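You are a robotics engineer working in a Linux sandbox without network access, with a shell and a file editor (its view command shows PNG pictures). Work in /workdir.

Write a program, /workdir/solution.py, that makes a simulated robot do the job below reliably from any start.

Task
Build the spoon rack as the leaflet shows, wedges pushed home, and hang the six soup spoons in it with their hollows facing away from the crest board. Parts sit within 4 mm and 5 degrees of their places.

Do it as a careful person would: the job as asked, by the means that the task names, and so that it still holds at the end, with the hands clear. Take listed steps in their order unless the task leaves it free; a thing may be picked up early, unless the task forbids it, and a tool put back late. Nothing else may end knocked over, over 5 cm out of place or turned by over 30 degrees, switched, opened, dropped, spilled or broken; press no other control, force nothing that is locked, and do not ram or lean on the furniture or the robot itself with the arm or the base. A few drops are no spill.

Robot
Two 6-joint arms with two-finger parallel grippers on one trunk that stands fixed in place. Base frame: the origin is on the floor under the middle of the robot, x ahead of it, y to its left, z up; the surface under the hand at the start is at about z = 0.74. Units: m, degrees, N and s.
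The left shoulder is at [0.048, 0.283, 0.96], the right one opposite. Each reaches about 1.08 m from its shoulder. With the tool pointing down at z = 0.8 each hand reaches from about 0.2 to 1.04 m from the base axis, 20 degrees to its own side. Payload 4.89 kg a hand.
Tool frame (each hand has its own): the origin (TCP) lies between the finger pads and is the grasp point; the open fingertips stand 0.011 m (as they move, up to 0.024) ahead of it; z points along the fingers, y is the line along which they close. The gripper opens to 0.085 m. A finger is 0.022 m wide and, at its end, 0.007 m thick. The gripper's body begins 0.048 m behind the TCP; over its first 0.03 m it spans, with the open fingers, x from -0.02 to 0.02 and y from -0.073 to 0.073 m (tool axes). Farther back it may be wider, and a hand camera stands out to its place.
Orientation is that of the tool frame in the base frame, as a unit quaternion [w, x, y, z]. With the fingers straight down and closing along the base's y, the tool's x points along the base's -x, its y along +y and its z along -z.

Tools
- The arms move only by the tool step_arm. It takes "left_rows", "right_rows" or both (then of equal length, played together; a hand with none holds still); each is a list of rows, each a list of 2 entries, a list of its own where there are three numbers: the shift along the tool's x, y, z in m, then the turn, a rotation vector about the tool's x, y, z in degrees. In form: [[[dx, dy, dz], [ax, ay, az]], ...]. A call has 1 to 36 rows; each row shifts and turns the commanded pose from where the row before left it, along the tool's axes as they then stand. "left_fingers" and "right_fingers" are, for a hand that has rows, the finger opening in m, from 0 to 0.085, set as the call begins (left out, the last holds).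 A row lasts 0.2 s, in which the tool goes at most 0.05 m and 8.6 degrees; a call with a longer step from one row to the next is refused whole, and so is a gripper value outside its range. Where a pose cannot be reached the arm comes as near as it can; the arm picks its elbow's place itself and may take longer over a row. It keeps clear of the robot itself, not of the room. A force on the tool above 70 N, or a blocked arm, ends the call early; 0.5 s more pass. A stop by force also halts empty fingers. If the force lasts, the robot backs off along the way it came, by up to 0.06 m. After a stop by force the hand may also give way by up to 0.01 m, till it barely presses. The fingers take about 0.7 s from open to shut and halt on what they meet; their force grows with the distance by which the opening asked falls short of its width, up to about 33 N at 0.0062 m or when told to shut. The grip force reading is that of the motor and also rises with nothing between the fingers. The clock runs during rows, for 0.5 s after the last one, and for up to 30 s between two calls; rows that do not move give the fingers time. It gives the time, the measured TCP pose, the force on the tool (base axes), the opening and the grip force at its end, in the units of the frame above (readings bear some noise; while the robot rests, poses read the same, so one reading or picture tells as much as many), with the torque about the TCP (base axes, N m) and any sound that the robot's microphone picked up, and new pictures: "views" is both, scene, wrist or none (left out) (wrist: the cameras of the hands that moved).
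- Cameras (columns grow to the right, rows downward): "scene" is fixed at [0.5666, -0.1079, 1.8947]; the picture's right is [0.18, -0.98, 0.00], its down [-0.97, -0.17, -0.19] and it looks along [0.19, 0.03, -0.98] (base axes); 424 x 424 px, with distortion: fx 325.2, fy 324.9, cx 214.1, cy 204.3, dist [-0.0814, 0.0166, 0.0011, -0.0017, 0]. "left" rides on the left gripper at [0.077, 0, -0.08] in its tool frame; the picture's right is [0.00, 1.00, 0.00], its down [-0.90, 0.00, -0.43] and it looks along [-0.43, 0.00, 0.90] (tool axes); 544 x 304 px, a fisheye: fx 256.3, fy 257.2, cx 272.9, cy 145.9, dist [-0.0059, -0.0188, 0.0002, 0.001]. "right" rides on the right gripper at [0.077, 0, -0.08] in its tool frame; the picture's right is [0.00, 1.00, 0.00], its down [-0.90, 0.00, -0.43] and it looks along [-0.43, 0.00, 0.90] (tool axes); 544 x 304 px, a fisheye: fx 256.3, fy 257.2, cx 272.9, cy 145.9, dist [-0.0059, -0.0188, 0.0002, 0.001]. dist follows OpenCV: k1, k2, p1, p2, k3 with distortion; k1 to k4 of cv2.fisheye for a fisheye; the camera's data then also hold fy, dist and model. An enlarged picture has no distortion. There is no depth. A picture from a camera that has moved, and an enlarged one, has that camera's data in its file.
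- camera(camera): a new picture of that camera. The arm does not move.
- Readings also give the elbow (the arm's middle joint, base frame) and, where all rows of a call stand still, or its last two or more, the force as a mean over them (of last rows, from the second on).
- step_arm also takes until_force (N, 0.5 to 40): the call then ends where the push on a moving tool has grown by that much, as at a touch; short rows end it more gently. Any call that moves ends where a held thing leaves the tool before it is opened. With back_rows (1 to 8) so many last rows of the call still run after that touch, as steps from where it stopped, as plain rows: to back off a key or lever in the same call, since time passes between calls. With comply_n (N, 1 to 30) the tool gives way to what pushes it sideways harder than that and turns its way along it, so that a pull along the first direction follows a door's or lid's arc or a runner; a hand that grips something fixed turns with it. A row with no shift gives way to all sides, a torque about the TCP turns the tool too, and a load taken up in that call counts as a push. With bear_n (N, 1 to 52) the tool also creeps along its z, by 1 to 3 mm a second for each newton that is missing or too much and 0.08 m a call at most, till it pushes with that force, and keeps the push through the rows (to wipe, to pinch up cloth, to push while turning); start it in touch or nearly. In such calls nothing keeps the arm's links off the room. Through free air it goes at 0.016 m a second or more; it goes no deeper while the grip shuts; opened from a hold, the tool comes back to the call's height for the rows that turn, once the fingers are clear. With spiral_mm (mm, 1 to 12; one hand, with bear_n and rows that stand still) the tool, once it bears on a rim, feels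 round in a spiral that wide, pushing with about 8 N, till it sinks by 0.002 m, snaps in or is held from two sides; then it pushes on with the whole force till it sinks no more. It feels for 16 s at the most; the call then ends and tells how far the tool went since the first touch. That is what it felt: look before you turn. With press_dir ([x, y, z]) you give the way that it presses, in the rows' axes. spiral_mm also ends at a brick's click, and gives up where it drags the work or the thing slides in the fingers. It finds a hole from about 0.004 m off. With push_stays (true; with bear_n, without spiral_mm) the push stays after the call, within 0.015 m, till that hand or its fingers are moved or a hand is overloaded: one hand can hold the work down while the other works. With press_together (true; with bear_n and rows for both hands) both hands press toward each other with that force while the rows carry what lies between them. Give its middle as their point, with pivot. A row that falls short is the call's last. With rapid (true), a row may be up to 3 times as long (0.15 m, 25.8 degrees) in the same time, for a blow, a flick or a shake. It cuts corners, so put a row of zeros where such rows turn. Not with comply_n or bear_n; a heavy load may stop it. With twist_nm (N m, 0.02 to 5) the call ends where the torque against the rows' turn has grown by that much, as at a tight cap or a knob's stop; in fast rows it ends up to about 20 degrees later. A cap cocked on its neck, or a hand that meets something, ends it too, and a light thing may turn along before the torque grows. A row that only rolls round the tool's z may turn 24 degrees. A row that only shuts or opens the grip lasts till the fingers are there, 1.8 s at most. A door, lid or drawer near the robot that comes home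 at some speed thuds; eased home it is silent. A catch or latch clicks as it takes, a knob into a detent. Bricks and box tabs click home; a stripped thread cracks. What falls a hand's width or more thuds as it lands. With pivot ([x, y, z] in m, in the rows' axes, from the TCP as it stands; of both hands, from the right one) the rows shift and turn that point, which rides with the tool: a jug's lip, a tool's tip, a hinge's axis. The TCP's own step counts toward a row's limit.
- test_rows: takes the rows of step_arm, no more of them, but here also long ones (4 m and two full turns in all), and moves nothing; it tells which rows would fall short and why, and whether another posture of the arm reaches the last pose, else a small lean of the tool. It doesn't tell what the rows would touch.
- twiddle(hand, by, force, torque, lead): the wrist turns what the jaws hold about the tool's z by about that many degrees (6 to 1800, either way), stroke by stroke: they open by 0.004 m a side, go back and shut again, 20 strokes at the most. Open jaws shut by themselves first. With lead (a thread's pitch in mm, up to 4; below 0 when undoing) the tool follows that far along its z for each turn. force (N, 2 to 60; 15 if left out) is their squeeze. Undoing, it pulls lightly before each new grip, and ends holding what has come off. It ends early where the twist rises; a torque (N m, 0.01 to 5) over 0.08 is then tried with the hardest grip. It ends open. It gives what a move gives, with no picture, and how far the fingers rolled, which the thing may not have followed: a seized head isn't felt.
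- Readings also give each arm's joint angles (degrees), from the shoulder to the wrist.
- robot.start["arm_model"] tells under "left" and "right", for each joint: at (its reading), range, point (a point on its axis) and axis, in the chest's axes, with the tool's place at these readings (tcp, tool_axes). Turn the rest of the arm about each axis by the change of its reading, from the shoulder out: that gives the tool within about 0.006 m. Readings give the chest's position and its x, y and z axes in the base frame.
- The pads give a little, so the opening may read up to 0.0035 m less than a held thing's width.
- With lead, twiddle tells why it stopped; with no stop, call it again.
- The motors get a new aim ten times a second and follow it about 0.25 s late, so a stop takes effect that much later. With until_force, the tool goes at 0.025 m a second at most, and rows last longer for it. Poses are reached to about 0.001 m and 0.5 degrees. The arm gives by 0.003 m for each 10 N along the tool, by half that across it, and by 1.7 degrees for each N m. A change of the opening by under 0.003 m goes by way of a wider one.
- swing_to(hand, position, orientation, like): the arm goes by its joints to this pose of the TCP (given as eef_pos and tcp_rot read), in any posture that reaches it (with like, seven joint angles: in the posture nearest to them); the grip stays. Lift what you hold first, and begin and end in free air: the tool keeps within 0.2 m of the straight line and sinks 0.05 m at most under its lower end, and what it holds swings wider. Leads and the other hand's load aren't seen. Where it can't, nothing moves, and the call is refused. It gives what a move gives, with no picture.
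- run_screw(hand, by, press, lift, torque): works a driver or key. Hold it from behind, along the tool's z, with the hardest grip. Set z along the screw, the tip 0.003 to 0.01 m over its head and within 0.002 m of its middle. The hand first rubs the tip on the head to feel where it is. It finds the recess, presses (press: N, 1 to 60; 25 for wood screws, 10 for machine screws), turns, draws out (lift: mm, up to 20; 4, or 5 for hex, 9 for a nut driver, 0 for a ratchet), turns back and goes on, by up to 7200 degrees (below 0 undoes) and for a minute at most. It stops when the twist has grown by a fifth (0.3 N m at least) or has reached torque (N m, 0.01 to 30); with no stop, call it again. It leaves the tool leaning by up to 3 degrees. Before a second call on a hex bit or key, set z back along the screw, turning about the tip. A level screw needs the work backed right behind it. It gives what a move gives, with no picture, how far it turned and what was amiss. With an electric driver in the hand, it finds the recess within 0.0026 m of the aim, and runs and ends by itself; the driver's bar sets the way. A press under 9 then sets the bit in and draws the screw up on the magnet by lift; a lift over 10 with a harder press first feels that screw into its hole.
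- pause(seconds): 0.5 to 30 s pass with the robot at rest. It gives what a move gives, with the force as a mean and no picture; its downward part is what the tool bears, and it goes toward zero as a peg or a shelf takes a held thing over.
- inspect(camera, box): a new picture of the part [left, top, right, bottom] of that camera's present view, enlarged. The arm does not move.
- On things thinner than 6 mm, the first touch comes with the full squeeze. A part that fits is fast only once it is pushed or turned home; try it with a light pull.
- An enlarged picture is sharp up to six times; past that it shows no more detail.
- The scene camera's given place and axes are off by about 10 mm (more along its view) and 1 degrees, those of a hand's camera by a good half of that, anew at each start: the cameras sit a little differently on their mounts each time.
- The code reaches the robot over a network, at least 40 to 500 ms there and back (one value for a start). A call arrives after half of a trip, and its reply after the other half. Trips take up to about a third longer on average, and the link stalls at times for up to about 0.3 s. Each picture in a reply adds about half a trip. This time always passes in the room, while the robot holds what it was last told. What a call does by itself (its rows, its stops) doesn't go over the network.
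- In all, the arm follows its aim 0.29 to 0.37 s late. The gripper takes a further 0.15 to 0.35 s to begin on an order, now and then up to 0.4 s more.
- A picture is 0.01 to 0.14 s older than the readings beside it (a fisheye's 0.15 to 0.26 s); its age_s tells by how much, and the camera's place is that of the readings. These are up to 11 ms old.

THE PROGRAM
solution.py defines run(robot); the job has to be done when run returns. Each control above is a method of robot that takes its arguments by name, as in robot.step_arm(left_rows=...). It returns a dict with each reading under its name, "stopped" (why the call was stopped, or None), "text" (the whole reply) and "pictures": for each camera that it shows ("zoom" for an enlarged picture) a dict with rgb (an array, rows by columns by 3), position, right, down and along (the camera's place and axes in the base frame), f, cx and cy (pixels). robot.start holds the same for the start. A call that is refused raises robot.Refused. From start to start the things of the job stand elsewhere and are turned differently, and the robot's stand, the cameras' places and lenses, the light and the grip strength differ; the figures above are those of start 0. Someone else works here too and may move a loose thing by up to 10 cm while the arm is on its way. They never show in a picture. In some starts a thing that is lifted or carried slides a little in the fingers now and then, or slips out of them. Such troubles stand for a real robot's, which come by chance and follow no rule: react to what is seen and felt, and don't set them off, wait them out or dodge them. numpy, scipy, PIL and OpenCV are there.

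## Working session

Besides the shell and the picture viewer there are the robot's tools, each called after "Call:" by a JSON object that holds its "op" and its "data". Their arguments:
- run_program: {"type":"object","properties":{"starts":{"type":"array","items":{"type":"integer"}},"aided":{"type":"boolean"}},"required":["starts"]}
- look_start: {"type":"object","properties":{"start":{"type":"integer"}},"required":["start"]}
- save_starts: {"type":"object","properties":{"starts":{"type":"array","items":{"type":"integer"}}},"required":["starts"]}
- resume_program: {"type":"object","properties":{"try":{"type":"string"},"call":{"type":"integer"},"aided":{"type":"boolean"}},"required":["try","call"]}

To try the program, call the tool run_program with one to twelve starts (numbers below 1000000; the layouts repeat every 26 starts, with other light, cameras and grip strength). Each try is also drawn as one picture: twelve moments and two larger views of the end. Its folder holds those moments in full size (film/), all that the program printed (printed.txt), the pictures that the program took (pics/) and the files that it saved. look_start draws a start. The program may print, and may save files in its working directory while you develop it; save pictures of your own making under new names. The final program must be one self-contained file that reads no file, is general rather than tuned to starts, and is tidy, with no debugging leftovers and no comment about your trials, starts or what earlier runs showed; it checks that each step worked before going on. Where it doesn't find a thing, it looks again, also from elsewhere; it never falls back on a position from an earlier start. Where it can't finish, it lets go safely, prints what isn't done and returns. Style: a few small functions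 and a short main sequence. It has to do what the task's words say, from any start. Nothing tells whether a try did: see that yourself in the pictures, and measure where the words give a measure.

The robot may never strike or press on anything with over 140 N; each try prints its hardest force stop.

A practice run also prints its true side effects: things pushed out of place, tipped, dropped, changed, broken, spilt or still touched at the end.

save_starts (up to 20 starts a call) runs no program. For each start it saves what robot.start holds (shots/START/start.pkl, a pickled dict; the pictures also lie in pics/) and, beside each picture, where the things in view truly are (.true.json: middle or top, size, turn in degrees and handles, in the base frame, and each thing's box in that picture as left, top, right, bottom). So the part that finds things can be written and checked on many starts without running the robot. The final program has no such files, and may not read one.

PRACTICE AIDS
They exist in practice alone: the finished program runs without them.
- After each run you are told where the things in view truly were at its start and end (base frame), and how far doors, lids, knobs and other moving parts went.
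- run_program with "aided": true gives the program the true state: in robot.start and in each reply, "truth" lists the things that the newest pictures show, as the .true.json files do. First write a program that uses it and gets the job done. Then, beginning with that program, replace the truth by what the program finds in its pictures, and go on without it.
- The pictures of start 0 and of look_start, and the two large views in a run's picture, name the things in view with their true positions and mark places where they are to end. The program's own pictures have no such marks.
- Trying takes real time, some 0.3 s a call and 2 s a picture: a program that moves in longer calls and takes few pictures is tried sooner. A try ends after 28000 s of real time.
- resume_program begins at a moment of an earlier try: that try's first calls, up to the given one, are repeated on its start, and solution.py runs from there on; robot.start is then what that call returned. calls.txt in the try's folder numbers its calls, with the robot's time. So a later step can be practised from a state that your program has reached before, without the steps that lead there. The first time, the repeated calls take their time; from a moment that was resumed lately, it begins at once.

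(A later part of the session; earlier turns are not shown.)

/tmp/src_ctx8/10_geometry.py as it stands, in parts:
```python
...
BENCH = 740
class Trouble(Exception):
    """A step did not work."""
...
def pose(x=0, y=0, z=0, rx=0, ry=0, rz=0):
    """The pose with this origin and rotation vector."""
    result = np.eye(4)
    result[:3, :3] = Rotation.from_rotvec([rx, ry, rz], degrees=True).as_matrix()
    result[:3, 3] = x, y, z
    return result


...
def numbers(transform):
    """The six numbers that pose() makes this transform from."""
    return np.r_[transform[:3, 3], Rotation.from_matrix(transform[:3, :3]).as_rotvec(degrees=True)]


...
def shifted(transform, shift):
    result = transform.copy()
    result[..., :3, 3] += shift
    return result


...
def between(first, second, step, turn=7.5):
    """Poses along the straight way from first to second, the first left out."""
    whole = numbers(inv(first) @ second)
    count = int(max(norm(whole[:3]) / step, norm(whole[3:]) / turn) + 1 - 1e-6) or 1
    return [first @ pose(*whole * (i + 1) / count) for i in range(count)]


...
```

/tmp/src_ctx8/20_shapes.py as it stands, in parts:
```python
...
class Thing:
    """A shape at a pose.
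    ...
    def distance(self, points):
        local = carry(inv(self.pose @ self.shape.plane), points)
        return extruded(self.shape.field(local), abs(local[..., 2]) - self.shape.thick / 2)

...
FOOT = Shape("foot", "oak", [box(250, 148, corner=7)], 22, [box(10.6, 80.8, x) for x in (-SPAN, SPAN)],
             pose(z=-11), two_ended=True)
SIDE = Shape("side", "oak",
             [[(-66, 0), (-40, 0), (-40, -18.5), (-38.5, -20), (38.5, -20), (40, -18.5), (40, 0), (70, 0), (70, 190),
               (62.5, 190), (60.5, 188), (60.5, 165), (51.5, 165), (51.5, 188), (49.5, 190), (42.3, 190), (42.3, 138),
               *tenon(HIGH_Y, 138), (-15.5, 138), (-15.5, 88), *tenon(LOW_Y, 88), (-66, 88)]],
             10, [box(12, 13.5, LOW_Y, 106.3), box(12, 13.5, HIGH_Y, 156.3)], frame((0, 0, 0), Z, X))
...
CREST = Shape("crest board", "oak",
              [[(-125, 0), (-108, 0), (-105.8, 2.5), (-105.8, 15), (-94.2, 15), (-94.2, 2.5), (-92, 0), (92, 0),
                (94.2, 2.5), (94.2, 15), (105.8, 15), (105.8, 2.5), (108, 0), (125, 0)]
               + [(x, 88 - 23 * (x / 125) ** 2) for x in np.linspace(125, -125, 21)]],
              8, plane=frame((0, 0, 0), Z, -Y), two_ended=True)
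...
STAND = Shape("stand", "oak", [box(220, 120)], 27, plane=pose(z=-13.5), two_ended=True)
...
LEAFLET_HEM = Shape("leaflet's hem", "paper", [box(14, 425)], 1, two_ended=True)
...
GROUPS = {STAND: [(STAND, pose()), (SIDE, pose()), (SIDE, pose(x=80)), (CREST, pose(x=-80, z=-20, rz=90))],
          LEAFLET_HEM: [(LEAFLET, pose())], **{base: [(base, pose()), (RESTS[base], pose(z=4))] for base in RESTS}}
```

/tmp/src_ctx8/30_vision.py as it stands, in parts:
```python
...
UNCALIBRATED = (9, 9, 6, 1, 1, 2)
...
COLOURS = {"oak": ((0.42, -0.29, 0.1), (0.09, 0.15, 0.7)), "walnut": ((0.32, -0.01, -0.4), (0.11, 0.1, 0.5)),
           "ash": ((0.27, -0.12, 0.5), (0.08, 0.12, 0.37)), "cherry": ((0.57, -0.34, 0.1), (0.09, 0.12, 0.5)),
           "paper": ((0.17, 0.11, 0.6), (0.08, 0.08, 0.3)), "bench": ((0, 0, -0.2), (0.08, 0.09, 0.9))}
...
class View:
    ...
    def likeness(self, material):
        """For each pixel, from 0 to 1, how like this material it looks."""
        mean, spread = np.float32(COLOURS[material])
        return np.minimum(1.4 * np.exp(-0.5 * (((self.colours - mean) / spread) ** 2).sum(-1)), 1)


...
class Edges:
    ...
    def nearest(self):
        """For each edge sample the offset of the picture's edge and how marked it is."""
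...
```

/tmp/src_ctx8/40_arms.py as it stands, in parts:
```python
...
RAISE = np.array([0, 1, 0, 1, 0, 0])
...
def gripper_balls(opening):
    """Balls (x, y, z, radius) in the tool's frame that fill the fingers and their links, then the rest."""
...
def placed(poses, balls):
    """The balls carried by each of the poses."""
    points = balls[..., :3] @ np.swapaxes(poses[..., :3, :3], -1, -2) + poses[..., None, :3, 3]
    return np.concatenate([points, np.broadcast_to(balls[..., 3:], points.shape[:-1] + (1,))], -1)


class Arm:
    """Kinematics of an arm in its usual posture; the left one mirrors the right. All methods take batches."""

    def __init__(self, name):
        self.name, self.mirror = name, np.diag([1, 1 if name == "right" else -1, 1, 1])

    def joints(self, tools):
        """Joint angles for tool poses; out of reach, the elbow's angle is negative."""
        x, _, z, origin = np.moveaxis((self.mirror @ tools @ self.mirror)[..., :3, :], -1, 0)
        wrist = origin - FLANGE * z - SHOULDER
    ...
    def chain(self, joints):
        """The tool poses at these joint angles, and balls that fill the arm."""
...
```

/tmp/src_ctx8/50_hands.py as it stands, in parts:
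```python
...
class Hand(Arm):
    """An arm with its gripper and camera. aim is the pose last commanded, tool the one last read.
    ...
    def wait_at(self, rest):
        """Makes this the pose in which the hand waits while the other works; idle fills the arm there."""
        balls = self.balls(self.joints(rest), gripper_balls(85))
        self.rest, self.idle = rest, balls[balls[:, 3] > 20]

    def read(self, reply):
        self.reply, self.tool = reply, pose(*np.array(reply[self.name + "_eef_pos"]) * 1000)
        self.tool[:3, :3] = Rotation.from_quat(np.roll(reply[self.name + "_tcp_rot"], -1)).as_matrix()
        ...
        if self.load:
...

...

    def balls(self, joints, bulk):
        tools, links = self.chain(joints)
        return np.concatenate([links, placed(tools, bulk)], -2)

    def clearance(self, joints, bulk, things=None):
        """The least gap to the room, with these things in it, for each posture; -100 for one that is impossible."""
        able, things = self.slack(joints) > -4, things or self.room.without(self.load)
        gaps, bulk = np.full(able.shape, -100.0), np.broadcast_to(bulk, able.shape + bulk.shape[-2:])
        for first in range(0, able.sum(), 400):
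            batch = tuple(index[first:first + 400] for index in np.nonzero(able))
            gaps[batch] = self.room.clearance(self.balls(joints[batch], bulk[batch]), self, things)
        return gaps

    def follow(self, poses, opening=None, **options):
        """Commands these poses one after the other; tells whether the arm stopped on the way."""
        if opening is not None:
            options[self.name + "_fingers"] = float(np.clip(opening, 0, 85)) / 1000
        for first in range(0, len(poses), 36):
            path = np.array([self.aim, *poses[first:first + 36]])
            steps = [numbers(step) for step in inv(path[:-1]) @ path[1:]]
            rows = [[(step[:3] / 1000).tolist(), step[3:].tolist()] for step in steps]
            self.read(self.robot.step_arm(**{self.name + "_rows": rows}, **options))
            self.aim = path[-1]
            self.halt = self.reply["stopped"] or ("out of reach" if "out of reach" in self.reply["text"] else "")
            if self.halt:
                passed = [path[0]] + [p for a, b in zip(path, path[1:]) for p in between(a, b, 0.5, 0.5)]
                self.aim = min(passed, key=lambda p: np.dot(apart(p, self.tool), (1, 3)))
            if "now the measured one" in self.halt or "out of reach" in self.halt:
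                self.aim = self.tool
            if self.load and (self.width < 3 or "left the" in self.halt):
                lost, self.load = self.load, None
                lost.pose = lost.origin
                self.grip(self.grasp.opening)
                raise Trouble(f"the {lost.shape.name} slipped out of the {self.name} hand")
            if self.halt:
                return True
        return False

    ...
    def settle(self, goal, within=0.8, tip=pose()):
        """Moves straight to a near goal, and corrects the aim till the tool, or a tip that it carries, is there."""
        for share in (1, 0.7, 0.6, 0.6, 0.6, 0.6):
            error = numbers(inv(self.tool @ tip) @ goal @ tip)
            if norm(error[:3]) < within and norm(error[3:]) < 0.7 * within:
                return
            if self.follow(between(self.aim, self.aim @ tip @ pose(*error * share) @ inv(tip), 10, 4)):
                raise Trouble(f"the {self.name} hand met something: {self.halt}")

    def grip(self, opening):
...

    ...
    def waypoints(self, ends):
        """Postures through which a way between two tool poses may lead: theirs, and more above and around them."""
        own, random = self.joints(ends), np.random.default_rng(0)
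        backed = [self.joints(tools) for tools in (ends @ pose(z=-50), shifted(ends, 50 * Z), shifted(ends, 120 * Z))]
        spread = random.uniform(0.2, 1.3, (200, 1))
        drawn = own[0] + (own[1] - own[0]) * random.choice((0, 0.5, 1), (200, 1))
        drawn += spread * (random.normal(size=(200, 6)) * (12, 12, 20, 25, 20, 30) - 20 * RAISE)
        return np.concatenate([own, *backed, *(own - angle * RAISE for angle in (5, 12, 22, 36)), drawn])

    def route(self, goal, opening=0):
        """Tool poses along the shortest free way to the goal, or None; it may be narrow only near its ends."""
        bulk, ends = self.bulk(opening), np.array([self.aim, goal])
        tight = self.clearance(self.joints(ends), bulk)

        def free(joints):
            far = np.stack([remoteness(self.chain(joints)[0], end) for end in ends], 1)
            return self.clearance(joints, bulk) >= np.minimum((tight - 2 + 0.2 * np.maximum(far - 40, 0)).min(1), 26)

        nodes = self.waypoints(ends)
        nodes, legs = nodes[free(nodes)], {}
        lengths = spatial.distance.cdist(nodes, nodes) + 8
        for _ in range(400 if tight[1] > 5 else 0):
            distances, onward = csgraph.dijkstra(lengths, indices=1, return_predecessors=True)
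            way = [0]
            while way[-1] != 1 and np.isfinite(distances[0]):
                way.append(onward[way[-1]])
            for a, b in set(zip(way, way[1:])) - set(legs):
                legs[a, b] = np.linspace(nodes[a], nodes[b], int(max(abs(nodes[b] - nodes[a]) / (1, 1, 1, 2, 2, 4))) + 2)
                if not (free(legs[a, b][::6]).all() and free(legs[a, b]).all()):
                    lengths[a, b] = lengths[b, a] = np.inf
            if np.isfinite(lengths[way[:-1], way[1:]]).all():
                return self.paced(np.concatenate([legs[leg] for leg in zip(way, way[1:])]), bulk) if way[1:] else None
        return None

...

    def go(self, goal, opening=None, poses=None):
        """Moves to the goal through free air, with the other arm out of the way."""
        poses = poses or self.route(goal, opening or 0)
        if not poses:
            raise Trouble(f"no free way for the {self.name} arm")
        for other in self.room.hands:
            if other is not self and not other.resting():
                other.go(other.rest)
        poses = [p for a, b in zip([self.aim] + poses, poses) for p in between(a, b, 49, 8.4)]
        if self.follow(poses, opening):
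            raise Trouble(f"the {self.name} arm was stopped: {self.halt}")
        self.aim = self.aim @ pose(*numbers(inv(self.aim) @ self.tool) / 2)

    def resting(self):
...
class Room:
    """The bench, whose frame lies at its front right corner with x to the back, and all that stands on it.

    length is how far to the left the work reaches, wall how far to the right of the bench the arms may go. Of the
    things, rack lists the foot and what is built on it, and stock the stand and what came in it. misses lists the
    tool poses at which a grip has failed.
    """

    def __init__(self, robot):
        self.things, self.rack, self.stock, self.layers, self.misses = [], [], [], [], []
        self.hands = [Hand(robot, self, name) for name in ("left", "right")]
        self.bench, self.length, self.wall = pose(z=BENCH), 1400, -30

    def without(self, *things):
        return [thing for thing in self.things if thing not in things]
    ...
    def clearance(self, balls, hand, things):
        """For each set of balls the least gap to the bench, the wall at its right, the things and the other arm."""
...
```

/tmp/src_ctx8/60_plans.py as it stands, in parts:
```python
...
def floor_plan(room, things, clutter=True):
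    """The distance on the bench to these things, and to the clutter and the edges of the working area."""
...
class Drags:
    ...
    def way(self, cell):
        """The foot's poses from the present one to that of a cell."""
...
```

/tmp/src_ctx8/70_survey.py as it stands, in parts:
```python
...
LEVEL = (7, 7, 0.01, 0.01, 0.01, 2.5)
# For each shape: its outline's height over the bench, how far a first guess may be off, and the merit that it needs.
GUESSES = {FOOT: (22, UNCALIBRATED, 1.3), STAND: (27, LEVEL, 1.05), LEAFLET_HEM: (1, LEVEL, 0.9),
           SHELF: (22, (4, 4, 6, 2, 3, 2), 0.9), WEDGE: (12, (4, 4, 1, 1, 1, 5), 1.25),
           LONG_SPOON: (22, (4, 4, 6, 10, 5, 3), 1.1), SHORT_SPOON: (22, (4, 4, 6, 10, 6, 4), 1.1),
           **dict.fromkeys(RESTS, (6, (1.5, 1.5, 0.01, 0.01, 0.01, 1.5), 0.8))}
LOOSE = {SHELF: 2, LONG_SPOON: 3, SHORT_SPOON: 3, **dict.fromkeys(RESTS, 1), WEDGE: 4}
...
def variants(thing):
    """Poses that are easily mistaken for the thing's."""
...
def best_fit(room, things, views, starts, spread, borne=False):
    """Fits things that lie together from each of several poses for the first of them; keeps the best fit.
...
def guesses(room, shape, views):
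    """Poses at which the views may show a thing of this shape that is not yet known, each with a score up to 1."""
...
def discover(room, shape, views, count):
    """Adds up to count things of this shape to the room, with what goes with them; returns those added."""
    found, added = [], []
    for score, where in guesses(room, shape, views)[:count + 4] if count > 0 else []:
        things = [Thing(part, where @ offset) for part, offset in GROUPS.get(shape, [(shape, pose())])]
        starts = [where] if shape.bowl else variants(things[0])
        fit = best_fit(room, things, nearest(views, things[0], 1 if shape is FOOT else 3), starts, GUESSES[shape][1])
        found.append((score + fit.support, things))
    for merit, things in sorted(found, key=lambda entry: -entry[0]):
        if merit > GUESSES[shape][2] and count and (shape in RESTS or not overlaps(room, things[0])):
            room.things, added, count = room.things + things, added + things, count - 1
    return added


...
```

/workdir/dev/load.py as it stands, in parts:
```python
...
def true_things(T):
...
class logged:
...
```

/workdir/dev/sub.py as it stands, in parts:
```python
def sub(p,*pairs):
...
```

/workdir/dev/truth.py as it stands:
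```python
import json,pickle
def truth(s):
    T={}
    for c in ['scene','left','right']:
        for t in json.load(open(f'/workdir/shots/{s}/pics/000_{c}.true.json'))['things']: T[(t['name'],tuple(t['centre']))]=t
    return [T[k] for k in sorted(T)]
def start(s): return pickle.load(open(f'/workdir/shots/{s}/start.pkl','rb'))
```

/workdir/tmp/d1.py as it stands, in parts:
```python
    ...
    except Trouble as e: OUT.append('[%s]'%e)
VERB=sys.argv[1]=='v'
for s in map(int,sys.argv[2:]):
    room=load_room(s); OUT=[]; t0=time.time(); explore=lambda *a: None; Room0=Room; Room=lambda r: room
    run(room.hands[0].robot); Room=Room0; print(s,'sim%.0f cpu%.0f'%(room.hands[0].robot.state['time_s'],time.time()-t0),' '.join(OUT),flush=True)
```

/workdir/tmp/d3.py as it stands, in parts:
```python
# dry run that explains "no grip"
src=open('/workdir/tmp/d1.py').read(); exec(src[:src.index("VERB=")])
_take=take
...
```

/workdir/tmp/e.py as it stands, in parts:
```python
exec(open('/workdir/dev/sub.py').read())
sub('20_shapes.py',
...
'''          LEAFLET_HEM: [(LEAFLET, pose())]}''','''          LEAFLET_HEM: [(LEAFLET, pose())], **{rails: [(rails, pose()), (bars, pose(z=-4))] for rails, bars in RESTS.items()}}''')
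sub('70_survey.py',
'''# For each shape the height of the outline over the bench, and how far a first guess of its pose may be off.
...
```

View /workdir/tmp/a.png

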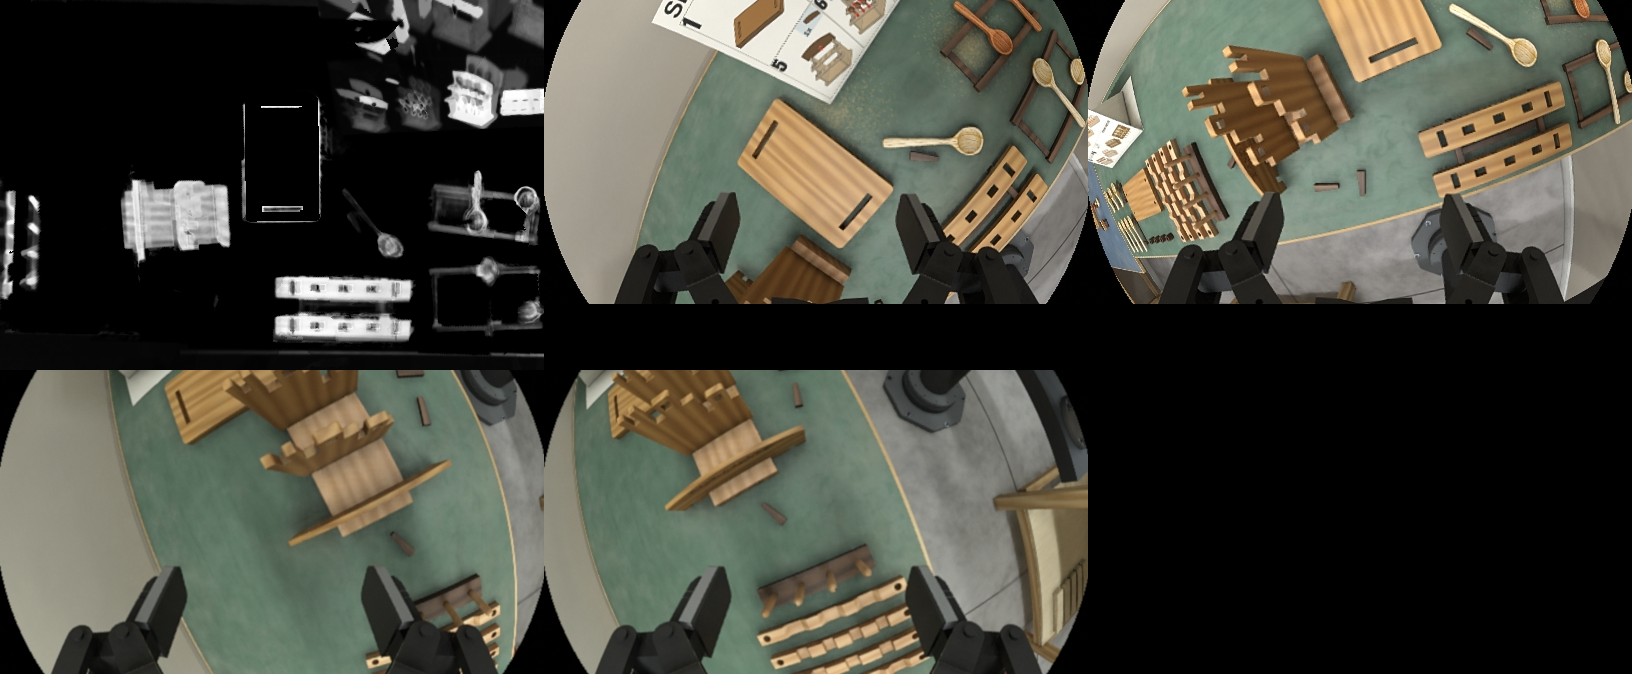

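```bash
cd /workdir; export OMP_NUM_THREADS=1 OPENBLAS_NUM_THREADS=1; cat dev/sub.py; cat > tmp/e1.py <<'E'
exec(open('/workdir/dev/sub.py').read())
sub('30_vision.py','''        """For each pixel, from 0 to 1, how like this material it looks."""
        mean, spread = np.float32(COLOURS[material])
        return np.minimum(1.4 * np.exp(-0.5 * (((self.colours - mean) / spread) ** 2).sum(-1)), 1)
''','''        """For each pixel, from 0 to 1, how like this material it looks; where red is clipped, it may be redder."""
        mean, spread = np.float32(COLOURS[material])
        off = (self.colours - mean) / spread
        clipped = (self.picture["rgb"][..., 0] > 247) & (self.picture["rgb"][..., 2] < 215) & (off[..., 0] < 0)
        off[clipped, 0] /= 3
        return np.minimum(1.4 * np.exp(-0.5 * (off ** 2).sum(-1)), 1)
''')
sub('70_survey.py','''GUESSES = {FOOT: (22, UNCALIBRATED, 1.3), STAND: (27, LEVEL, 1.05), LEAFLET_HEM: (1, LEVEL, 0.9),''',
'''GUESSES = {FOOT: (22, UNCALIBRATED, 1.3), STAND: (27, UNCALIBRATED, 1.05), LEAFLET_HEM: (1, LEVEL, 0.9),''',
'nearest(views, things[0], 1 if shape is FOOT else 3)','nearest(views, things[0], 3 if shape in LOOSE else 1)')
E
python tmp/e1.py; cat > tmp/b4.py <<'E'
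exec(open('/workdir/dev/load.py').read())
import os
for run in sys.argv[1:]:
    s=int(run.split('start')[1]); V=logged(run); room=Room.__new__(Room); room.things=[]; room.length=1400
    k=[i for i in range(len(V)) if V.R[i]['hand']!='scene'][2]; views=V[k:k+7]; room.bench=views[0].frame
    for v in views: v.lens.error=np.zeros(7)
    T=true_things(truth(s)); out=[]
    for shape in (FOOT,STAND,LEAFLET_HEM):
        found=[]
        for score,where in guesses(room,shape,views)[:5]:
            things=[Thing(part, where @ offset) for part, offset in GROUPS.get(shape,[(shape,pose())])]
            f=best_fit(room,things,nearest(views,things[0],1),variants(things[0]),GUESSES[shape][1]); found.append((score+f.support,score,things,f.seen))
        found.sort(key=lambda e:-e[0]); b=found[0]; room.things+=b[2]
        err=[min(norm(t.centre-u.centre) for u in T if u.shape is t.shape) for t in b[2] if t.shape in (FOOT,SIDE,CREST)]
        out.append('%s %.2f(%.2f,n%.0f)/%.2f e%s'%(shape.name[:2],b[0],b[1],b[3],found[1][0] if found[1:] else 0,np.round(err).astype(int) if err else numbers(inv(room.bench)@b[2][0].pose)[[0,1,5]].round()))
    print(run[1:3],s,' '.join(out),flush=True)
E
(timeout 550 python tmp/b4.py 018_start{2,3,5,6,7,8,11,13,16,19,24,25} > tmp/o1.txt 2>&1 &) ; timeout 550 python tmp/b4.py $(cd runs; ls -d 017_*) > tmp/o2.txt 2>&1; sleep 5; cat tmp/o1.txt tmp/o2.txt
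```

```text
def sub(p,*pairs):
    p='/workdir/src/'+p; s=open(p).read()
    for a,b in zip(pairs[::2],pairs[1::2]):
        assert s.count(a)==1,(p,a,s.count(a)); s=s.replace(a,b)
    open(p,'w').write(s)
Traceback (most recent call last):
  File "/workdir/tmp/b4.py", line 4, in <module>
    s=int(run.split('start')[1]); V=logged(run); room=Room.__new__(Room); room.things=[]; room.length=1400
                                    ~~~~~~^^^^^
  File "<string>", line 44, in __init__
  File "<string>", line 34, in records
IndexError: list index out of range
```

```bash
cd /workdir; sleep 45; cat tmp/o1.txt; for d in runs/01[457]*; do ls $d/log.pkl 2>/dev/null; done | tr '\n' ' '
```

```text
18 2 fo 1.57(0.68,n128)/1.32 e[12] st 1.35(0.56,n555)/0.88 e[1 1 1] le 1.48(0.53,n94)/0.89 e[442. 318.   3.]
18 3 fo 1.66(0.70,n204)/1.47 e[12] st 1.44(0.67,n463)/0.82 e[5 5 5] le 1.51(0.51,n78)/1.37 e[483. 306.   1.]
18 5 fo 1.61(0.78,n285)/1.10 e[5] st 1.41(0.60,n477)/0.71 e[7 6 8] le 1.12(0.53,n158)/0.70 e[464. 293.  -8.]
18 6 fo 1.56(0.63,n212)/1.43 e[7] st 1.40(0.59,n567)/0.77 e[4 4 4] le 1.34(0.54,n165)/0.82 e[440. 368.  -0.]
18 7 fo 1.62(0.77,n311)/1.11 e[10] st 1.42(0.57,n532)/1.28 e[ 9  8 11] le 0.99(0.47,n130)/0.96 e[465. 308.   0.]
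runs/014_start0/log.pkl runs/014_start1/log.pkl runs/014_start13/log.pkl runs/014_start15/log.pkl runs/014_start16/log.pkl runs/014_start2/log.pkl runs/014_start22/log.pkl runs/014_start3/log.pkl runs/014_start5/log.pkl runs/014_start6/log.pkl runs/014_start7/log.pkl runs/014_start8/log.pkl runs/015_start0/log.pkl runs/015_start1/log.pkl runs/015_start5/log.pkl runs/017_start12/log.pkl runs/017_start17/log.pkl runs/017_start18/log.pkl runs/017_start9/log.pkl 
```

```bash
cd /workdir; export OMP_NUM_THREADS=1 OPENBLAS_NUM_THREADS=1; sed -i 's|/%.2f e%s.%(shape.name\[:2\],b\[0\],b\[1\],b\[3\],found\[1\]\[0\] if found\[1:\] else 0,|/%.2f e%s'"'"'%(shape.name[:2],b[0],b[1],b[3],max([0]+[e[0] for e in found if norm(e[2][0].centre-b[2][0].centre)>25]),|' tmp/b4.py; grep -c ">25" tmp/b4.py; timeout 500 python tmp/b4.py 018_start{2,3,6} 017_start{12,17,18,9} 014_start{0,1,15,22} 2>&1 | tail -20; tail -7 tmp/o1.txt
```

```text
1
18 2 fo 1.57(0.68,n128)/1.02 e[12] st 1.35(0.56,n555)/0.88 e[1 1 1] le 1.48(0.53,n94)/0.89 e[442. 318.   3.]
18 3 fo 1.66(0.70,n204)/0.84 e[12] st 1.44(0.67,n463)/0.82 e[5 5 5] le 1.51(0.51,n78)/1.37 e[483. 306.   1.]
18 6 fo 1.56(0.63,n212)/1.12 e[7] st 1.40(0.59,n567)/0.77 e[4 4 4] le 1.34(0.54,n165)/0.82 e[440. 368.  -0.]
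Traceback (most recent call last):
  File "/workdir/tmp/b4.py", line 10, in <module>
    for score,where in guesses(room,shape,views)[:5]:
                       ~~~~~~~^^^^^^^^^^^^^^^^^^
  File "/workdir/src/70_survey.py", line 91, in guesses
    image = plan_view(views, shape.material, bench_points(room, level), room.things)[0]
                                             ~~~~~~~~~~~~^^^^^^^^^^^^^
  File "/workdir/src/70_survey.py", line 43, in bench_points
    return carry(room.bench, lattice(CORNER, (700, room.length), CELL, level))
  File "/workdir/src/10_geometry.py", line 57, in carry
    return np.asarray(points) @ transform[:3, :3].T + transform[:3, 3]
                                ~~~~~~~~~^^^^^^^^
TypeError: 'NoneType' object is not subscriptable
18 6 fo 1.56(0.63,n212)/1.43 e[7] st 1.40(0.59,n567)/0.77 e[4 4 4] le 1.34(0.54,n165)/0.82 e[440. 368.  -0.]
18 7 fo 1.62(0.77,n311)/1.11 e[10] st 1.42(0.57,n532)/1.28 e[ 9  8 11] le 0.99(0.47,n130)/0.96 e[465. 308.   0.]
18 8 fo 1.65(0.76,n263)/1.10 e[11] st 1.37(0.53,n492)/0.80 e[6 6 6] le 1.18(0.46,n93)/1.12 e[475. 240.   6.]
18 11 fo 1.49(0.65,n268)/1.47 e[10] st 1.48(0.58,n427)/0.80 e[5 5 5] le 1.42(0.43,n88)/0.79 e[496. 316.  11.]
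18 13 fo 1.51(0.65,n169)/1.11 e[8] st 1.28(0.58,n369)/0.82 e[10 11  9] le 1.32(0.41,n122)/0.79 e[448. 353.   5.]
18 16 fo 1.61(0.71,n281)/1.16 e[14] st 1.34(0.57,n583)/0.75 e[13 14 13] le 1.12(0.36,n81)/0.78 e[448. 386.  -5.]
18 19 fo 1.62(0.71,n267)/1.11 e[2] st 1.45(0.57,n446)/0.93 e[6 6 6] le 1.13(0.45,n96)/0.92 e[468. 264.   7.]
```

```bash
cd /workdir; export OMP_NUM_THREADS=1 OPENBLAS_NUM_THREADS=1; cat > tmp/b5.py <<'E'
exec(open('/workdir/dev/load.py').read())
a=Arm('right'); G=gripper_balls(85); G=G[(G[:,3]>10)&(G[:,2]>-125)]
for j4 in (-40,20,90,160,230,265):
  row=[]
  for spin in range(-170,171,34):
    J=np.array([(0,20,90,j4,l,spin) for l in range(18,163)],float); tools,links=a.chain(J); P=placed(tools,G)
    d=(norm(P[:,:,None,:3]-links[:,None,5:15,:3],axis=-1)-P[:,:,None,3]-links[:,None,5:15,3]).min((1,2))
    bad=J[d<22,4]; row.append('%3d'%(bad.min() if len(bad) else 0))
  print(j4,' '.join(row))
import re
for f in sorted(glob.glob('runs/01[78]*/log.txt')): pass
E
python tmp/b5.py; cat > tmp/j5.py <<'E'
src=open('/workdir/tmp/d1.py').read()
src=src.replace("VERB=sys.argv[1]=='v'","""VERB=sys.argv[1]=='v'
_rel=Hand.release
def release(self,o):
    j=self.joints(self.aim)
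    if j[4]>118: OUT.append('<j5 %.0f spin %.0f>'%(j[4],j[5]))
    _rel(self,o)
Hand.release=release
_g2=grasp
def grasp(room,move,views):
    _g2(room,move,views); j=move.hand.joints(move.hand.aim)
    if j[4]>118: OUT.append('<g j5 %.0f spin %.0f>'%(j[4],j[5]))""")
exec(src)
E
(timeout 560 python tmp/j5.py q 1 3 > tmp/o1.txt 2>&1 &); timeout 560 python tmp/j5.py q 13 0; cat tmp/o1.txt
```

```text
-40  88  83  75  80  88  88  94  91  90  90  87
20 144 135 126 124 103 115 138 125 135 140 138
90 153 143 149 130 128 141 145 146 158 145 147
160 153 143 149 130 128 141 145 146 158 145 147
230 153 143 147 130 128 141 145 146 147 145 147
265 133 128 122 121 127 133 133 130 128 132 133
the rack is built and the spoons hang in it
13 sim903 cpu192 weR5> siR0 siR0 shR0 shR0 weR1 weR4 weR3> weR0 weR3> weR0 crR0 loR0 <j5 118 spin 5> loR2 loR5> loR1 <g j5 123 spin -51> shR0 <j5 120 spin 12> shR4> shR2 shR5> shR2 <j5 122 spin 21>
the rack is built and the spoons hang in it
0 sim939 cpu128 foR0> siL0 siL0 shL0 shL0 weL3> weR1 <g j5 124 spin 35> weL2 weL3> weR1 weL3> weL0 crL1 loR0 loR1 <g j5 125 spin -57> loR1 shR0 shR5> shL2 <j5 120 spin 19> shR6> shL2
the rack is built and the spoons hang in it
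1 sim770 cpu70 siL0 siL0 shL0 shL0 weL1 weL1 weL0 weL3 crL0 loL0 <j5 133 spin 9> loL1 <j5 129 spin 28> loL3> loL1 shL0 <j5 135 spin 21> shL2 <j5 133 spin 32> shL4> shL2 <j5 124 spin 23>
the rack is built and the spoons hang in it
3 sim928 cpu123 shR27> foR0> siR0 siL0 shR0 shR0 weR1 weL1 weR0 weL7> weL0 crL1 loR0 loR1 loR5> loL1 shR0 shL2 <g j5 120 spin -82> <j5 123 spin 22> shR11> shR2
```

```bash
cd /workdir; grep -E "^==|!!| - grasp|found|TRUE rack| - peck" runs/018_start5/log.txt | cut -c1-230 | head -70
```

```text
== place_foot  #38 cpu69
 - grasp foot right w20 at[115   1  -3] lean16 tw0 bank0 cam[ 0. -1.] cost 0.1 to [866.  -53.5 -83.4] #42 cpu90
== build  #59 cpu112
== fill 0 a side #59 cpu112
 - grasp side right w10 at[  0   6 114] lean40 tw0 bank0 cam[ 0. -1.] cost 0.5 to seat #63 cpu113
!! TROUBLE the rack is not where it was
== review  #71 cpu114
  found sh[740 -42 759] sh[649   2 759] lo[ 675 -478  752] lo[ 694 -254  760] lo[ 699 -332  760] sh[ 966 -407  748] sh[ 841 -485  759] sp[ 882 -364  743] sp[ 703 -330  743] we[848 464 746] we[754 169 746]
== build  #85 cpu177
== fill 0 a side #85 cpu177
 - peck 0 0 #87 cpu177
  TRUE rack: si[108.  -18.8  83. ] y1 t36 si[-43.  305.1  86. ] y-64 t0
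!! TROUBLE the rack is not where it was
== review  #101 cpu180
!! TROUBLE the right arm was stopped: stopped in row 4 (right hand): the held thing left the tool; the commanded pose is now the measured one
  found sh[740 -42 759] sh[649   2 759] lo[ 675 -478  752] lo[ 694 -254  760] lo[ 699 -332  760] sh[ 966 -407  748] sh[ 841 -485  759] sp[ 882 -364  743] sp[ 703 -330  743] we[848 464 746] we[754 169 746]
== review  #102 cpu180
  found sh[611 -97 760] lo[ 699 -332  760] lo[ 694 -254  760] lo[ 675 -478  750] sh[ 967 -407  747] sh[ 842 -487  759] sh[ 863 -300  756] sp[ 882 -365  743] sp[ 704 -331  743] we[696 313 746] we[695 395 746] we[847 463 746] we[754
== build  #117 cpu230
== fill 1 a side #117 cpu230
!! TROUBLE no grip brings the side nearer to its place
== review  #121 cpu232
  found sh[610 -97 760] lo[ 675 -478  754] lo[ 694 -253  760] lo[ 700 -331  759] sh[ 863 -299  757] sh[ 966 -406  748] sh[ 843 -487  756] sp[ 882 -365  743] sp[ 703 -330  743] we[847 464 746] we[697 395 746] we[754 168 746] we[697
== build  #136 cpu271
== fill 1 a side #136 cpu271
 - grasp side left w10 at[  0  17 119] lean10 tw0 bank0 cam[ 0. -1.] cost 0.0 to seat #141 cpu273
 - peck 0 0 #150 cpu274
 - peck 0 1.4 #154 cpu274
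 - peck 0 -1.4 #159 cpu274
 - peck 2 0 #166 cpu274
  TRUE rack: si[ 99.2 -19.6  87. ] y0 t37 si[-99.9   3.3  85. ] y0 t0
== fill 2 the lower shelf #173 cpu275
 - grasp shelf right w44 at[22  0 -5] lean0 tw0 bank0 cam[-1.  0.] cost 0.1 to seat #178 cpu276
!! TROUBLE the rack is not where it was
== review  #186 cpu279
  found sh[ 451 -288 1101] sh[ 842 -491  763] we[848 464 746] we[ 767 -412  746]
== build  #201 cpu320
== fill 2 the lower shelf #201 cpu320
!! TROUBLE the shelf slipped out of the right hand
== review  #204 cpu321
  found sh[ 711 -172  765] lo[ 700 -331  759] lo[ 694 -253  759] lo[ 674 -478  748] sh[ 842 -487  758] sh[ 863 -299  758] sh[ 962 -405  754] sp[ 882 -364  743] sp[ 704 -329  743] we[697 396 746] we[848 464 747] we[697 314 746] we[
== build  #219 cpu359
== fill 2 the lower shelf #219 cpu359
 - grasp shelf right w44 at[-22   0  -3] lean10 tw0 bank0 cam[ 1. -0.] cost 0.3 to seat #224 cpu361
 - peck 0 0 #232 cpu362
 - peck 0 1.4 #240 cpu363
 - peck 0 -1.4 #244 cpu363
 - peck 2 0 #249 cpu364
 - peck -2 0 #253 cpu365
 - peck 4 0 #257 cpu366
 - peck -4 0 #262 cpu366
 - peck 6 0 #268 cpu367
 - peck -6 0 #272 cpu367
 - peck 0 2.8 #276 cpu368
 - peck 0 -2.8 #280 cpu368
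!! TROUBLE the lower shelf did not go in
== review  #287 cpu368
  found sh[ 763  325 1003]
== build  #301 cpu409
== fill 2 the lower shelf #301 cpu409
!! TROUBLE the shelf is not where it was
```

```bash
cd /workdir; awk '/grasp side right/{f=1} f{print; n++} n>34{exit}' runs/018_start5/log.txt | cut -c1-210; grep -A14 "grasp side" runs/018_start6/log.txt | cut -c1-200 | tail -8; grep -c . runs/018_start6/log.txt;  grep -E "^==|!!| - grasp|TRUE rack| - peck" runs/018_start6/log.txt | cut -c1-150 | head -20
```

```text
 - grasp side right w10 at[  0   6 114] lean40 tw0 bank0 cam[ 0. -1.] cost 0.5 to seat #63 cpu113
     r #64 t225 n9 open 34.0  at [868.6 124.7 931.5] err [0.  0.5 1.4] 0.3 F [0.  0.6 0.1] w34.5   
   fit side [26] sup 0.83 seen 169 [0.5 0.8 0.4 0.4 0.1 0.2] TRUE-belief [-0.3 -0.1 -0.5] yaw -0.1 tilt 0/1 
     r #66 t228 n3   at [885.8 123.5 910. ] err [ 0.5 -0.1  0.4] 0.2 F [0.  0.  0.2] w34.5   
     r #67 t230 n5  {'until_force': 5} at [894.3 123.9 898.8] err [-0.   0.4 -0.1] 0.2 F [ 0.5  0.3 -0.1] w34.5   
     r #68 t232 n1 open 0.0  at [894.2 124.  898.7] err [-0.1  0.5 -0.2] 0.2 F [0.5 0.1 0.2] w10.0   
     r #69 t234 n6   at [895.1 123.2 932.7] err [ 0.8 -0.3 -0.2] 0.3 F [-0.1 -0.9 -1.7] w10.0   
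 - insert  #69 cpu113
     r #70 t238 n15   at [ 870.1 -151.9  947.7] err [0.7 0.7 5.7] 1.0 F [2.7 2.3 6.7] w10.5   
   fit side [27] sup 0.53 seen 101 [-2.1  0.3  0.2 -1.1 -8.2  0.3] TRUE-belief [-10.2  -0.6 -36.4] yaw -1.2 tilt 2/9 
   fit side [27] sup 0.59 seen 102 [-2.3  0.4  0.3 -1.2 -8.4  0.3] TRUE-belief [-10.6  -0.8 -36.5] yaw -1.3 tilt 2/9 
   fit foot [27] sup 0.26 seen 165 [ 3.5 -3.4 -0.  -0.  -0.  -0.6] TRUE-belief [  0.6 -72.   -0.3] yaw -4.3 tilt 0/0 
!! TROUBLE the rack is not where it was
== review  #71 cpu114
     r #72 t242 n11   at [ 774.  -387.1 1051.8] err [ 1.8  0.3 -1. ] 0.2 F [ 1.1  0.1 -1.4] w10.0   
     r #74 t245 n3   at [ 794.8 -288.3 1056.3] err [-0.1 -0.1 -1. ] 0.4 F [ 0.4  0.8 -1.5] w10.0   
     r #76 t249 n4   at [ 804.1 -173.2 1055.2] err [ 0.1  0.1 -2.1] 0.3 F [-0.6 -0.3 -1.5] w10.0   
     r #78 t252 n4   at [ 848.5  -43.4 1056.6] err [ 0.3  0.7 -0.7] 0.4 F [-0.3 -0.8 -1.9] w10.0   
     r #80 t255 n4   at [ 827.6   91.8 1052.9] err [ 0.2 -0.4  0.1] 0.1 F [-0.5  0.1 -0.3] w10.0   
     r #82 t259 n8   at [ 784.7  240.5 1042.4] err [-0.7 -0.  -0.1] 0.2 F [-0.6  0.5 -1.1] w10.0   
     r #84 t262 n3   at [735.5 325.3 998.3] err [-0.2  1.  -0.5] 0.2 F [-0.2  0.2 -0.1] w10.0   
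  found sh[740 -42 759] sh[649   2 759] lo[ 675 -478  752] lo[ 694 -254  760] lo[ 699 -332  760] sh[ 966 -407  748] sh[ 841 -485  759] sp[ 882 -364  743] sp[ 703 -330  743] we[848 464 746] we[754 169 746]
== build  #85 cpu177
== fill 0 a side #85 cpu177
 - insert  #85 cpu177
     r #86 t299 n25   at [ 855.9 -228.3  948.1] err [ 0.5 -0.1  7.4] 1.9 F [-1.   2.6 13.7] w12.3   
   fit side [35] sup 0.46 seen 132 [-3.2 -0.4  1.8 -0.2 -5.5  2.2] TRUE-belief [  8.3   5.1 -30.3] yaw 2.2 tilt 22/7 
   fit side [35] sup 0.47 seen 132 [-4.1 -0.4  4.7 -0.1 -4.2  2.3] TRUE-belief [  7.    5.1 -28. ] yaw 2.4 tilt 22/6 
   fit foot [35] sup 0.90 seen 196 [ 0.   0.1  0.   0.   0.  -0.1] TRUE-belief [ 0.2 -0.2  0. ] yaw 0.1 tilt 0/0 
 - peck 0 0 #87 cpu177
     r #88 t302 n3   at [ 854.9 -227.7  922.2] err [0.1 0.9 6. ] 1.0 F [-2.8  2.8 18.1] w14.8   
     r #89 t303 n1   at [ 855.  -228.6  922.1] err [-0.1  0.4  7.6] 1.2 F [-3.3  2.7 19.3] w14.8   
     r #90 t304 n1   at [ 855.2 -228.8  921.6] err [-0.1  0.   8.5] 1.3 F [-2.8  3.5 20.7] w14.8   
     r #91 t305 n1   at [ 855.1 -228.5  920.8] err [-0.3  0.   8.9] 1.5 F [-3.1  2.9 20.3] w14.1   
     r #92 t306 n1   at [ 855.6 -228.4  920.7] err [0.  0.  9.4] 1.3 F [-3.   4.4 22.1] w14.1   
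     l #71 t231 n6   at [900.  249.3 934.2] err [ 0.4  0.7 -1.1] 0.2 F [ 0.4  0.7 -1.5] w9.8   
 - insert  #71 cpu122
     l #72 t237 n21   at [ 871.1 -112.4  943.5] err [-0.3 -0.3 -0.7] 0.2 F [-0.4  0.1 -0.8] w9.8   
   fit side [27] sup 0.70 seen 92 [ 2.9  0.1  4.   0.2  0.1 -0. ] TRUE-belief [-1.8 -0.5 -0.7] yaw 0.2 tilt 3/0 
   fit side [27] sup 0.73 seen 95 [ 1.8  0.2  4.8 -0.4  1.1 -0. ] TRUE-belief [-2.3 -1.1 -0.4] yaw -0.1 tilt 3/1 
   fit foot [27] sup 0.93 seen 184 [ 0.1 -1.1 -0.  -0.  -0.  -0.1] TRUE-belief [ 1.7  0.2 -0.1] yaw 0.3 tilt 0/0 
 - peck 0 0 #73 cpu124
     l #74 t239 n2   at [ 870.6 -112.1  928.6] err [-0.1  0.7  0.4] 0.5 F [ 0.4  0.2 -1.4] w9.8   
420
== place_foot  #38 cpu77
 - grasp foot right w20 at[115   1  -3] lean16 tw0 bank0 cam[ 0. -1.] cost 0.1 to [871.2 -14.2 -85.6] #42 cpu98
== build  #59 cpu120
== fill 0 a side #59 cpu120
 - grasp side left w10 at[  0   4 113] lean30 tw0 bank0 cam[ 0. -1.] cost 0.3 to seat #64 cpu122
 - peck 0 0 #73 cpu124
 - peck 0 1.4 #78 cpu124
 - peck 0 -1.4 #81 cpu124
 - peck 2 0 #85 cpu124
 - peck -2 0 #91 cpu125
 - peck 4 0 #94 cpu125
 - peck -4 0 #102 cpu125
 - peck 6 0 #110 cpu125
 - peck -6 0 #115 cpu126
 - peck 0 2.8 #123 cpu126
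 - peck 0 -2.8 #127 cpu126
!! TROUBLE a side did not go in
== review  #131 cpu126
== build  #146 cpu165
== fill 0 a side #146 cpu165
```

```bash
cd /workdir; cat > tmp/e2.py <<'E'
exec(open('/workdir/dev/sub.py').read())
sub('40_arms.py','''class Arm:
''','''def folded(tools, links):
    """Whether the gripper's knuckles or camera come too near the arm's own forearm and wrist."""
    bulges = placed(tools, np.array([(0, 62, -87, 14), (0, -62, -87, 14), (-42, 0, -94, 20), (81, 0, -99, 25)]))
    bulges, links = bulges[..., None, :], links[..., None, 5:15, :]
    return (norm((bulges - links)[..., :3], axis=-1) - (bulges + links)[..., 3]).min((-2, -1)) < 22


class Arm:
''')
sub('50_hands.py','''            gaps[batch] = self.room.clearance(self.balls(joints[batch], bulk[batch]), self, things)
''','''            tools, links = self.chain(joints[batch])
            balls = np.concatenate([links, placed(tools, bulk[batch])], -2)
            gaps[batch] = np.where(folded(tools, links), -100, self.room.clearance(balls, self, things))
''',
'''        balls = self.balls(self.joints(rest), gripper_balls(85))
        self.rest, self.idle''','''        balls = np.r_[self.chain(self.joints(rest))[1], placed(rest, gripper_balls(85))]
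        self.rest, self.idle''',
'''    def balls(self, joints, bulk):
        tools, links = self.chain(joints)
        return np.concatenate([links, placed(tools, bulk)], -2)

''','',
'''        """Moves straight to a near goal, and corrects the aim till the tool, or a tip that it carries, is there."""
        for share in (1, 0.7, 0.6, 0.6, 0.6, 0.6):
            error = numbers(inv(self.tool @ tip) @ goal @ tip)
            if norm(error[:3]) < within and norm(error[3:]) < 0.7 * within:
                return
            if self.follow(between(self.aim, self.aim @ tip @ pose(*error * share) @ inv(tip), 10, 4)):
                raise Trouble(f"the {self.name} hand met something: {self.halt}")
''','''        """Corrects the aim till the tool, or a tip that it carries, is at a near goal; tells whether it was stopped."""
        for share in (1, 0.7, 0.6, 0.6, 0.6, 0.6):
            error = numbers(inv(self.tool @ tip) @ goal @ tip)
            if norm(error[:3]) < within and norm(error[3:]) < 0.7 * within:
                break
            if self.follow(between(self.aim, self.aim @ tip @ pose(*error * share) @ inv(tip), 4, 2), until_force=5):
                return True
        return False
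''',
'''                lost.pose = lost.origin
                self.grip(self.grasp.opening)
''','''                lost.pose = lost.origin
                self.room.dropped.add(lost.shape)
                self.grip(self.grasp.opening)
''',
'''        """Postures through which a way between two tool poses may lead: theirs, and more above and around them."""
''','''        """Postures through which a way between two tool poses may lead: theirs, and more above and around them.

        With a load there are also postures that hold it low over the bench between them.
        """
''',
'''        return np.concatenate([own, *backed, *(own - angle * RAISE for angle in (5, 12, 22, 36)), drawn])
''','''        nodes = np.concatenate([own, *backed, *(own - angle * RAISE for angle in (5, 12, 22, 36)), drawn])
        if not self.load:
            return nodes
        turned, gone = np.clip(random.uniform(-0.4, 1.2, (2, 300, 1)), 0, 1)
        tools = self.chain(own[0] + (own[1] - own[0]) * turned)[0]
        first, last = (ends @ self.hold)[:, :3] @ np.r_[self.load.shape.centre, 1]
        shifts = first + (last - first) * gone + random.normal(size=(300, 3)) * 70 * random.random((300, 1))
        shifts -= (tools @ self.hold)[:, :3] @ np.r_[self.load.shape.centre, 1]
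        shifts[:, 2] = BENCH + 28 + random.exponential(50, 300) - placed(tools @ self.hold, self.load.shape.balls)[..., 2].min(1)
        return np.r_[nodes, self.joints(shifted(tools, shifts))]

    def risks(self, joints, plan):
        """How much it would matter if the load fell at these postures: from high, off the bench, on things in the plan."""
        if not self.load:
            return np.zeros(len(joints))
        points = placed(inv(self.room.bench) @ self.chain(joints)[0] @ self.hold, self.load.shape.balls[::3])[..., :3]
        middle = points.mean(1)
        return (np.maximum(points[..., 2].min(1) - 40, 0) / 25 + np.maximum(80 - middle[:, :2].min(1), 0) / 8
                + (plan(middle) < 25))
''',
'''        """Tool poses along the shortest free way to the goal, or None; it may be narrow only near its ends."""
        bulk, ends = self.bulk(opening), np.array([self.aim, goal])
        tight = self.clearance(self.joints(ends), bulk)
''','''        """Tool poses along a short and safe free way to the goal, or None; it may be narrow only near its ends."""
        bulk, ends = self.bulk(opening), np.array([self.aim, goal])
        tight, margin = self.clearance(self.joints(ends), bulk), 13 if self.load in self.room.stock else 26
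        plan = self.load and floor_plan(self.room, self.room.without(self.load))
''',
'''np.maximum(far - 40, 0)).min(1), 26)''','''np.maximum(far - 40, 0)).min(1), margin)''',
'''        lengths = spatial.distance.cdist(nodes, nodes) + 8
        for _ in range(400 if tight[1] > 5 else 0):
            distances, onward = csgraph.dijkstra(lengths, indices=1, return_predecessors=True)
''','''        risks = self.risks(nodes, plan)
        lengths = spatial.distance.cdist(nodes, nodes) * (1 + (risks + risks[:, None]) / 2) + 8
        for attempt in range(800 if tight[1] > 5 else 0):
            distances, onward = csgraph.dijkstra(lengths, indices=1, return_predecessors=True)
''',
'''                if not (free(legs[a, b][::6]).all() and free(legs[a, b]).all()):
                    lengths[a, b] = lengths[b, a] = np.inf
            if np.isfinite(lengths[way[:-1], way[1:]]).all():
''','''                length = norm(nodes[b] - nodes[a]) * (1 + self.risks(legs[a, b], plan).mean()) + 8
                lengths[a, b] = lengths[b, a] = length if free(legs[a, b][::6]).all() and free(legs[a, b]).all() else np.inf
            if lengths[way[:-1], way[1:]].sum() <= distances[0] * (1.05 + attempt / 400):
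''',
'''    def go(self, goal, opening=None, poses=None):
        """Moves to the goal through free air, with the other arm out of the way."""
''','''    def go(self, goal, opening=None, poses=None, **options):
        """Moves to the goal through free air, with the other arm out of the way; tells whether a touch stopped it."""
''',
'''        if self.follow(poses, opening):
            raise Trouble(f"the {self.name} arm was stopped: {self.halt}")
        self.aim = self.aim @ pose(*numbers(inv(self.aim) @ self.tool) / 2)
''','''        if self.follow(poses, opening, **options) and not options:
            raise Trouble(f"the {self.name} arm was stopped: {self.halt}")
        self.aim = self.aim @ pose(*numbers(inv(self.aim) @ self.tool) / 2)
        return bool(self.halt)
''',
'''    things, rack lists the foot and what is built on it, and stock the stand and what came in it. misses lists the
    tool poses at which a grip has failed.
''','''    things, rack lists the foot and what is built on it, and stock the stand and what came in it. misses lists the
    tool poses at which a grip has failed, and dropped holds the shapes of which one has fallen.
''',
'''        self.things, self.rack, self.stock, self.layers, self.misses = [], [], [], [], []
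''','''        self.things, self.rack, self.stock, self.layers, self.misses, self.dropped = [], [], [], [], [], set()
''')
E
python tmp/e2.py; grep -n "hand.balls\|o.balls" -r dev tmp/*.py | cut -c1-80 | head
```

```text
dev/load.py:80:    b=hand.balls(j,gripper_balls(opening)); loc=carry(inv(room.be
dev/load.py:86:            idle=o.balls(o.joints(o.rest),gripper_balls(85)); idl
```

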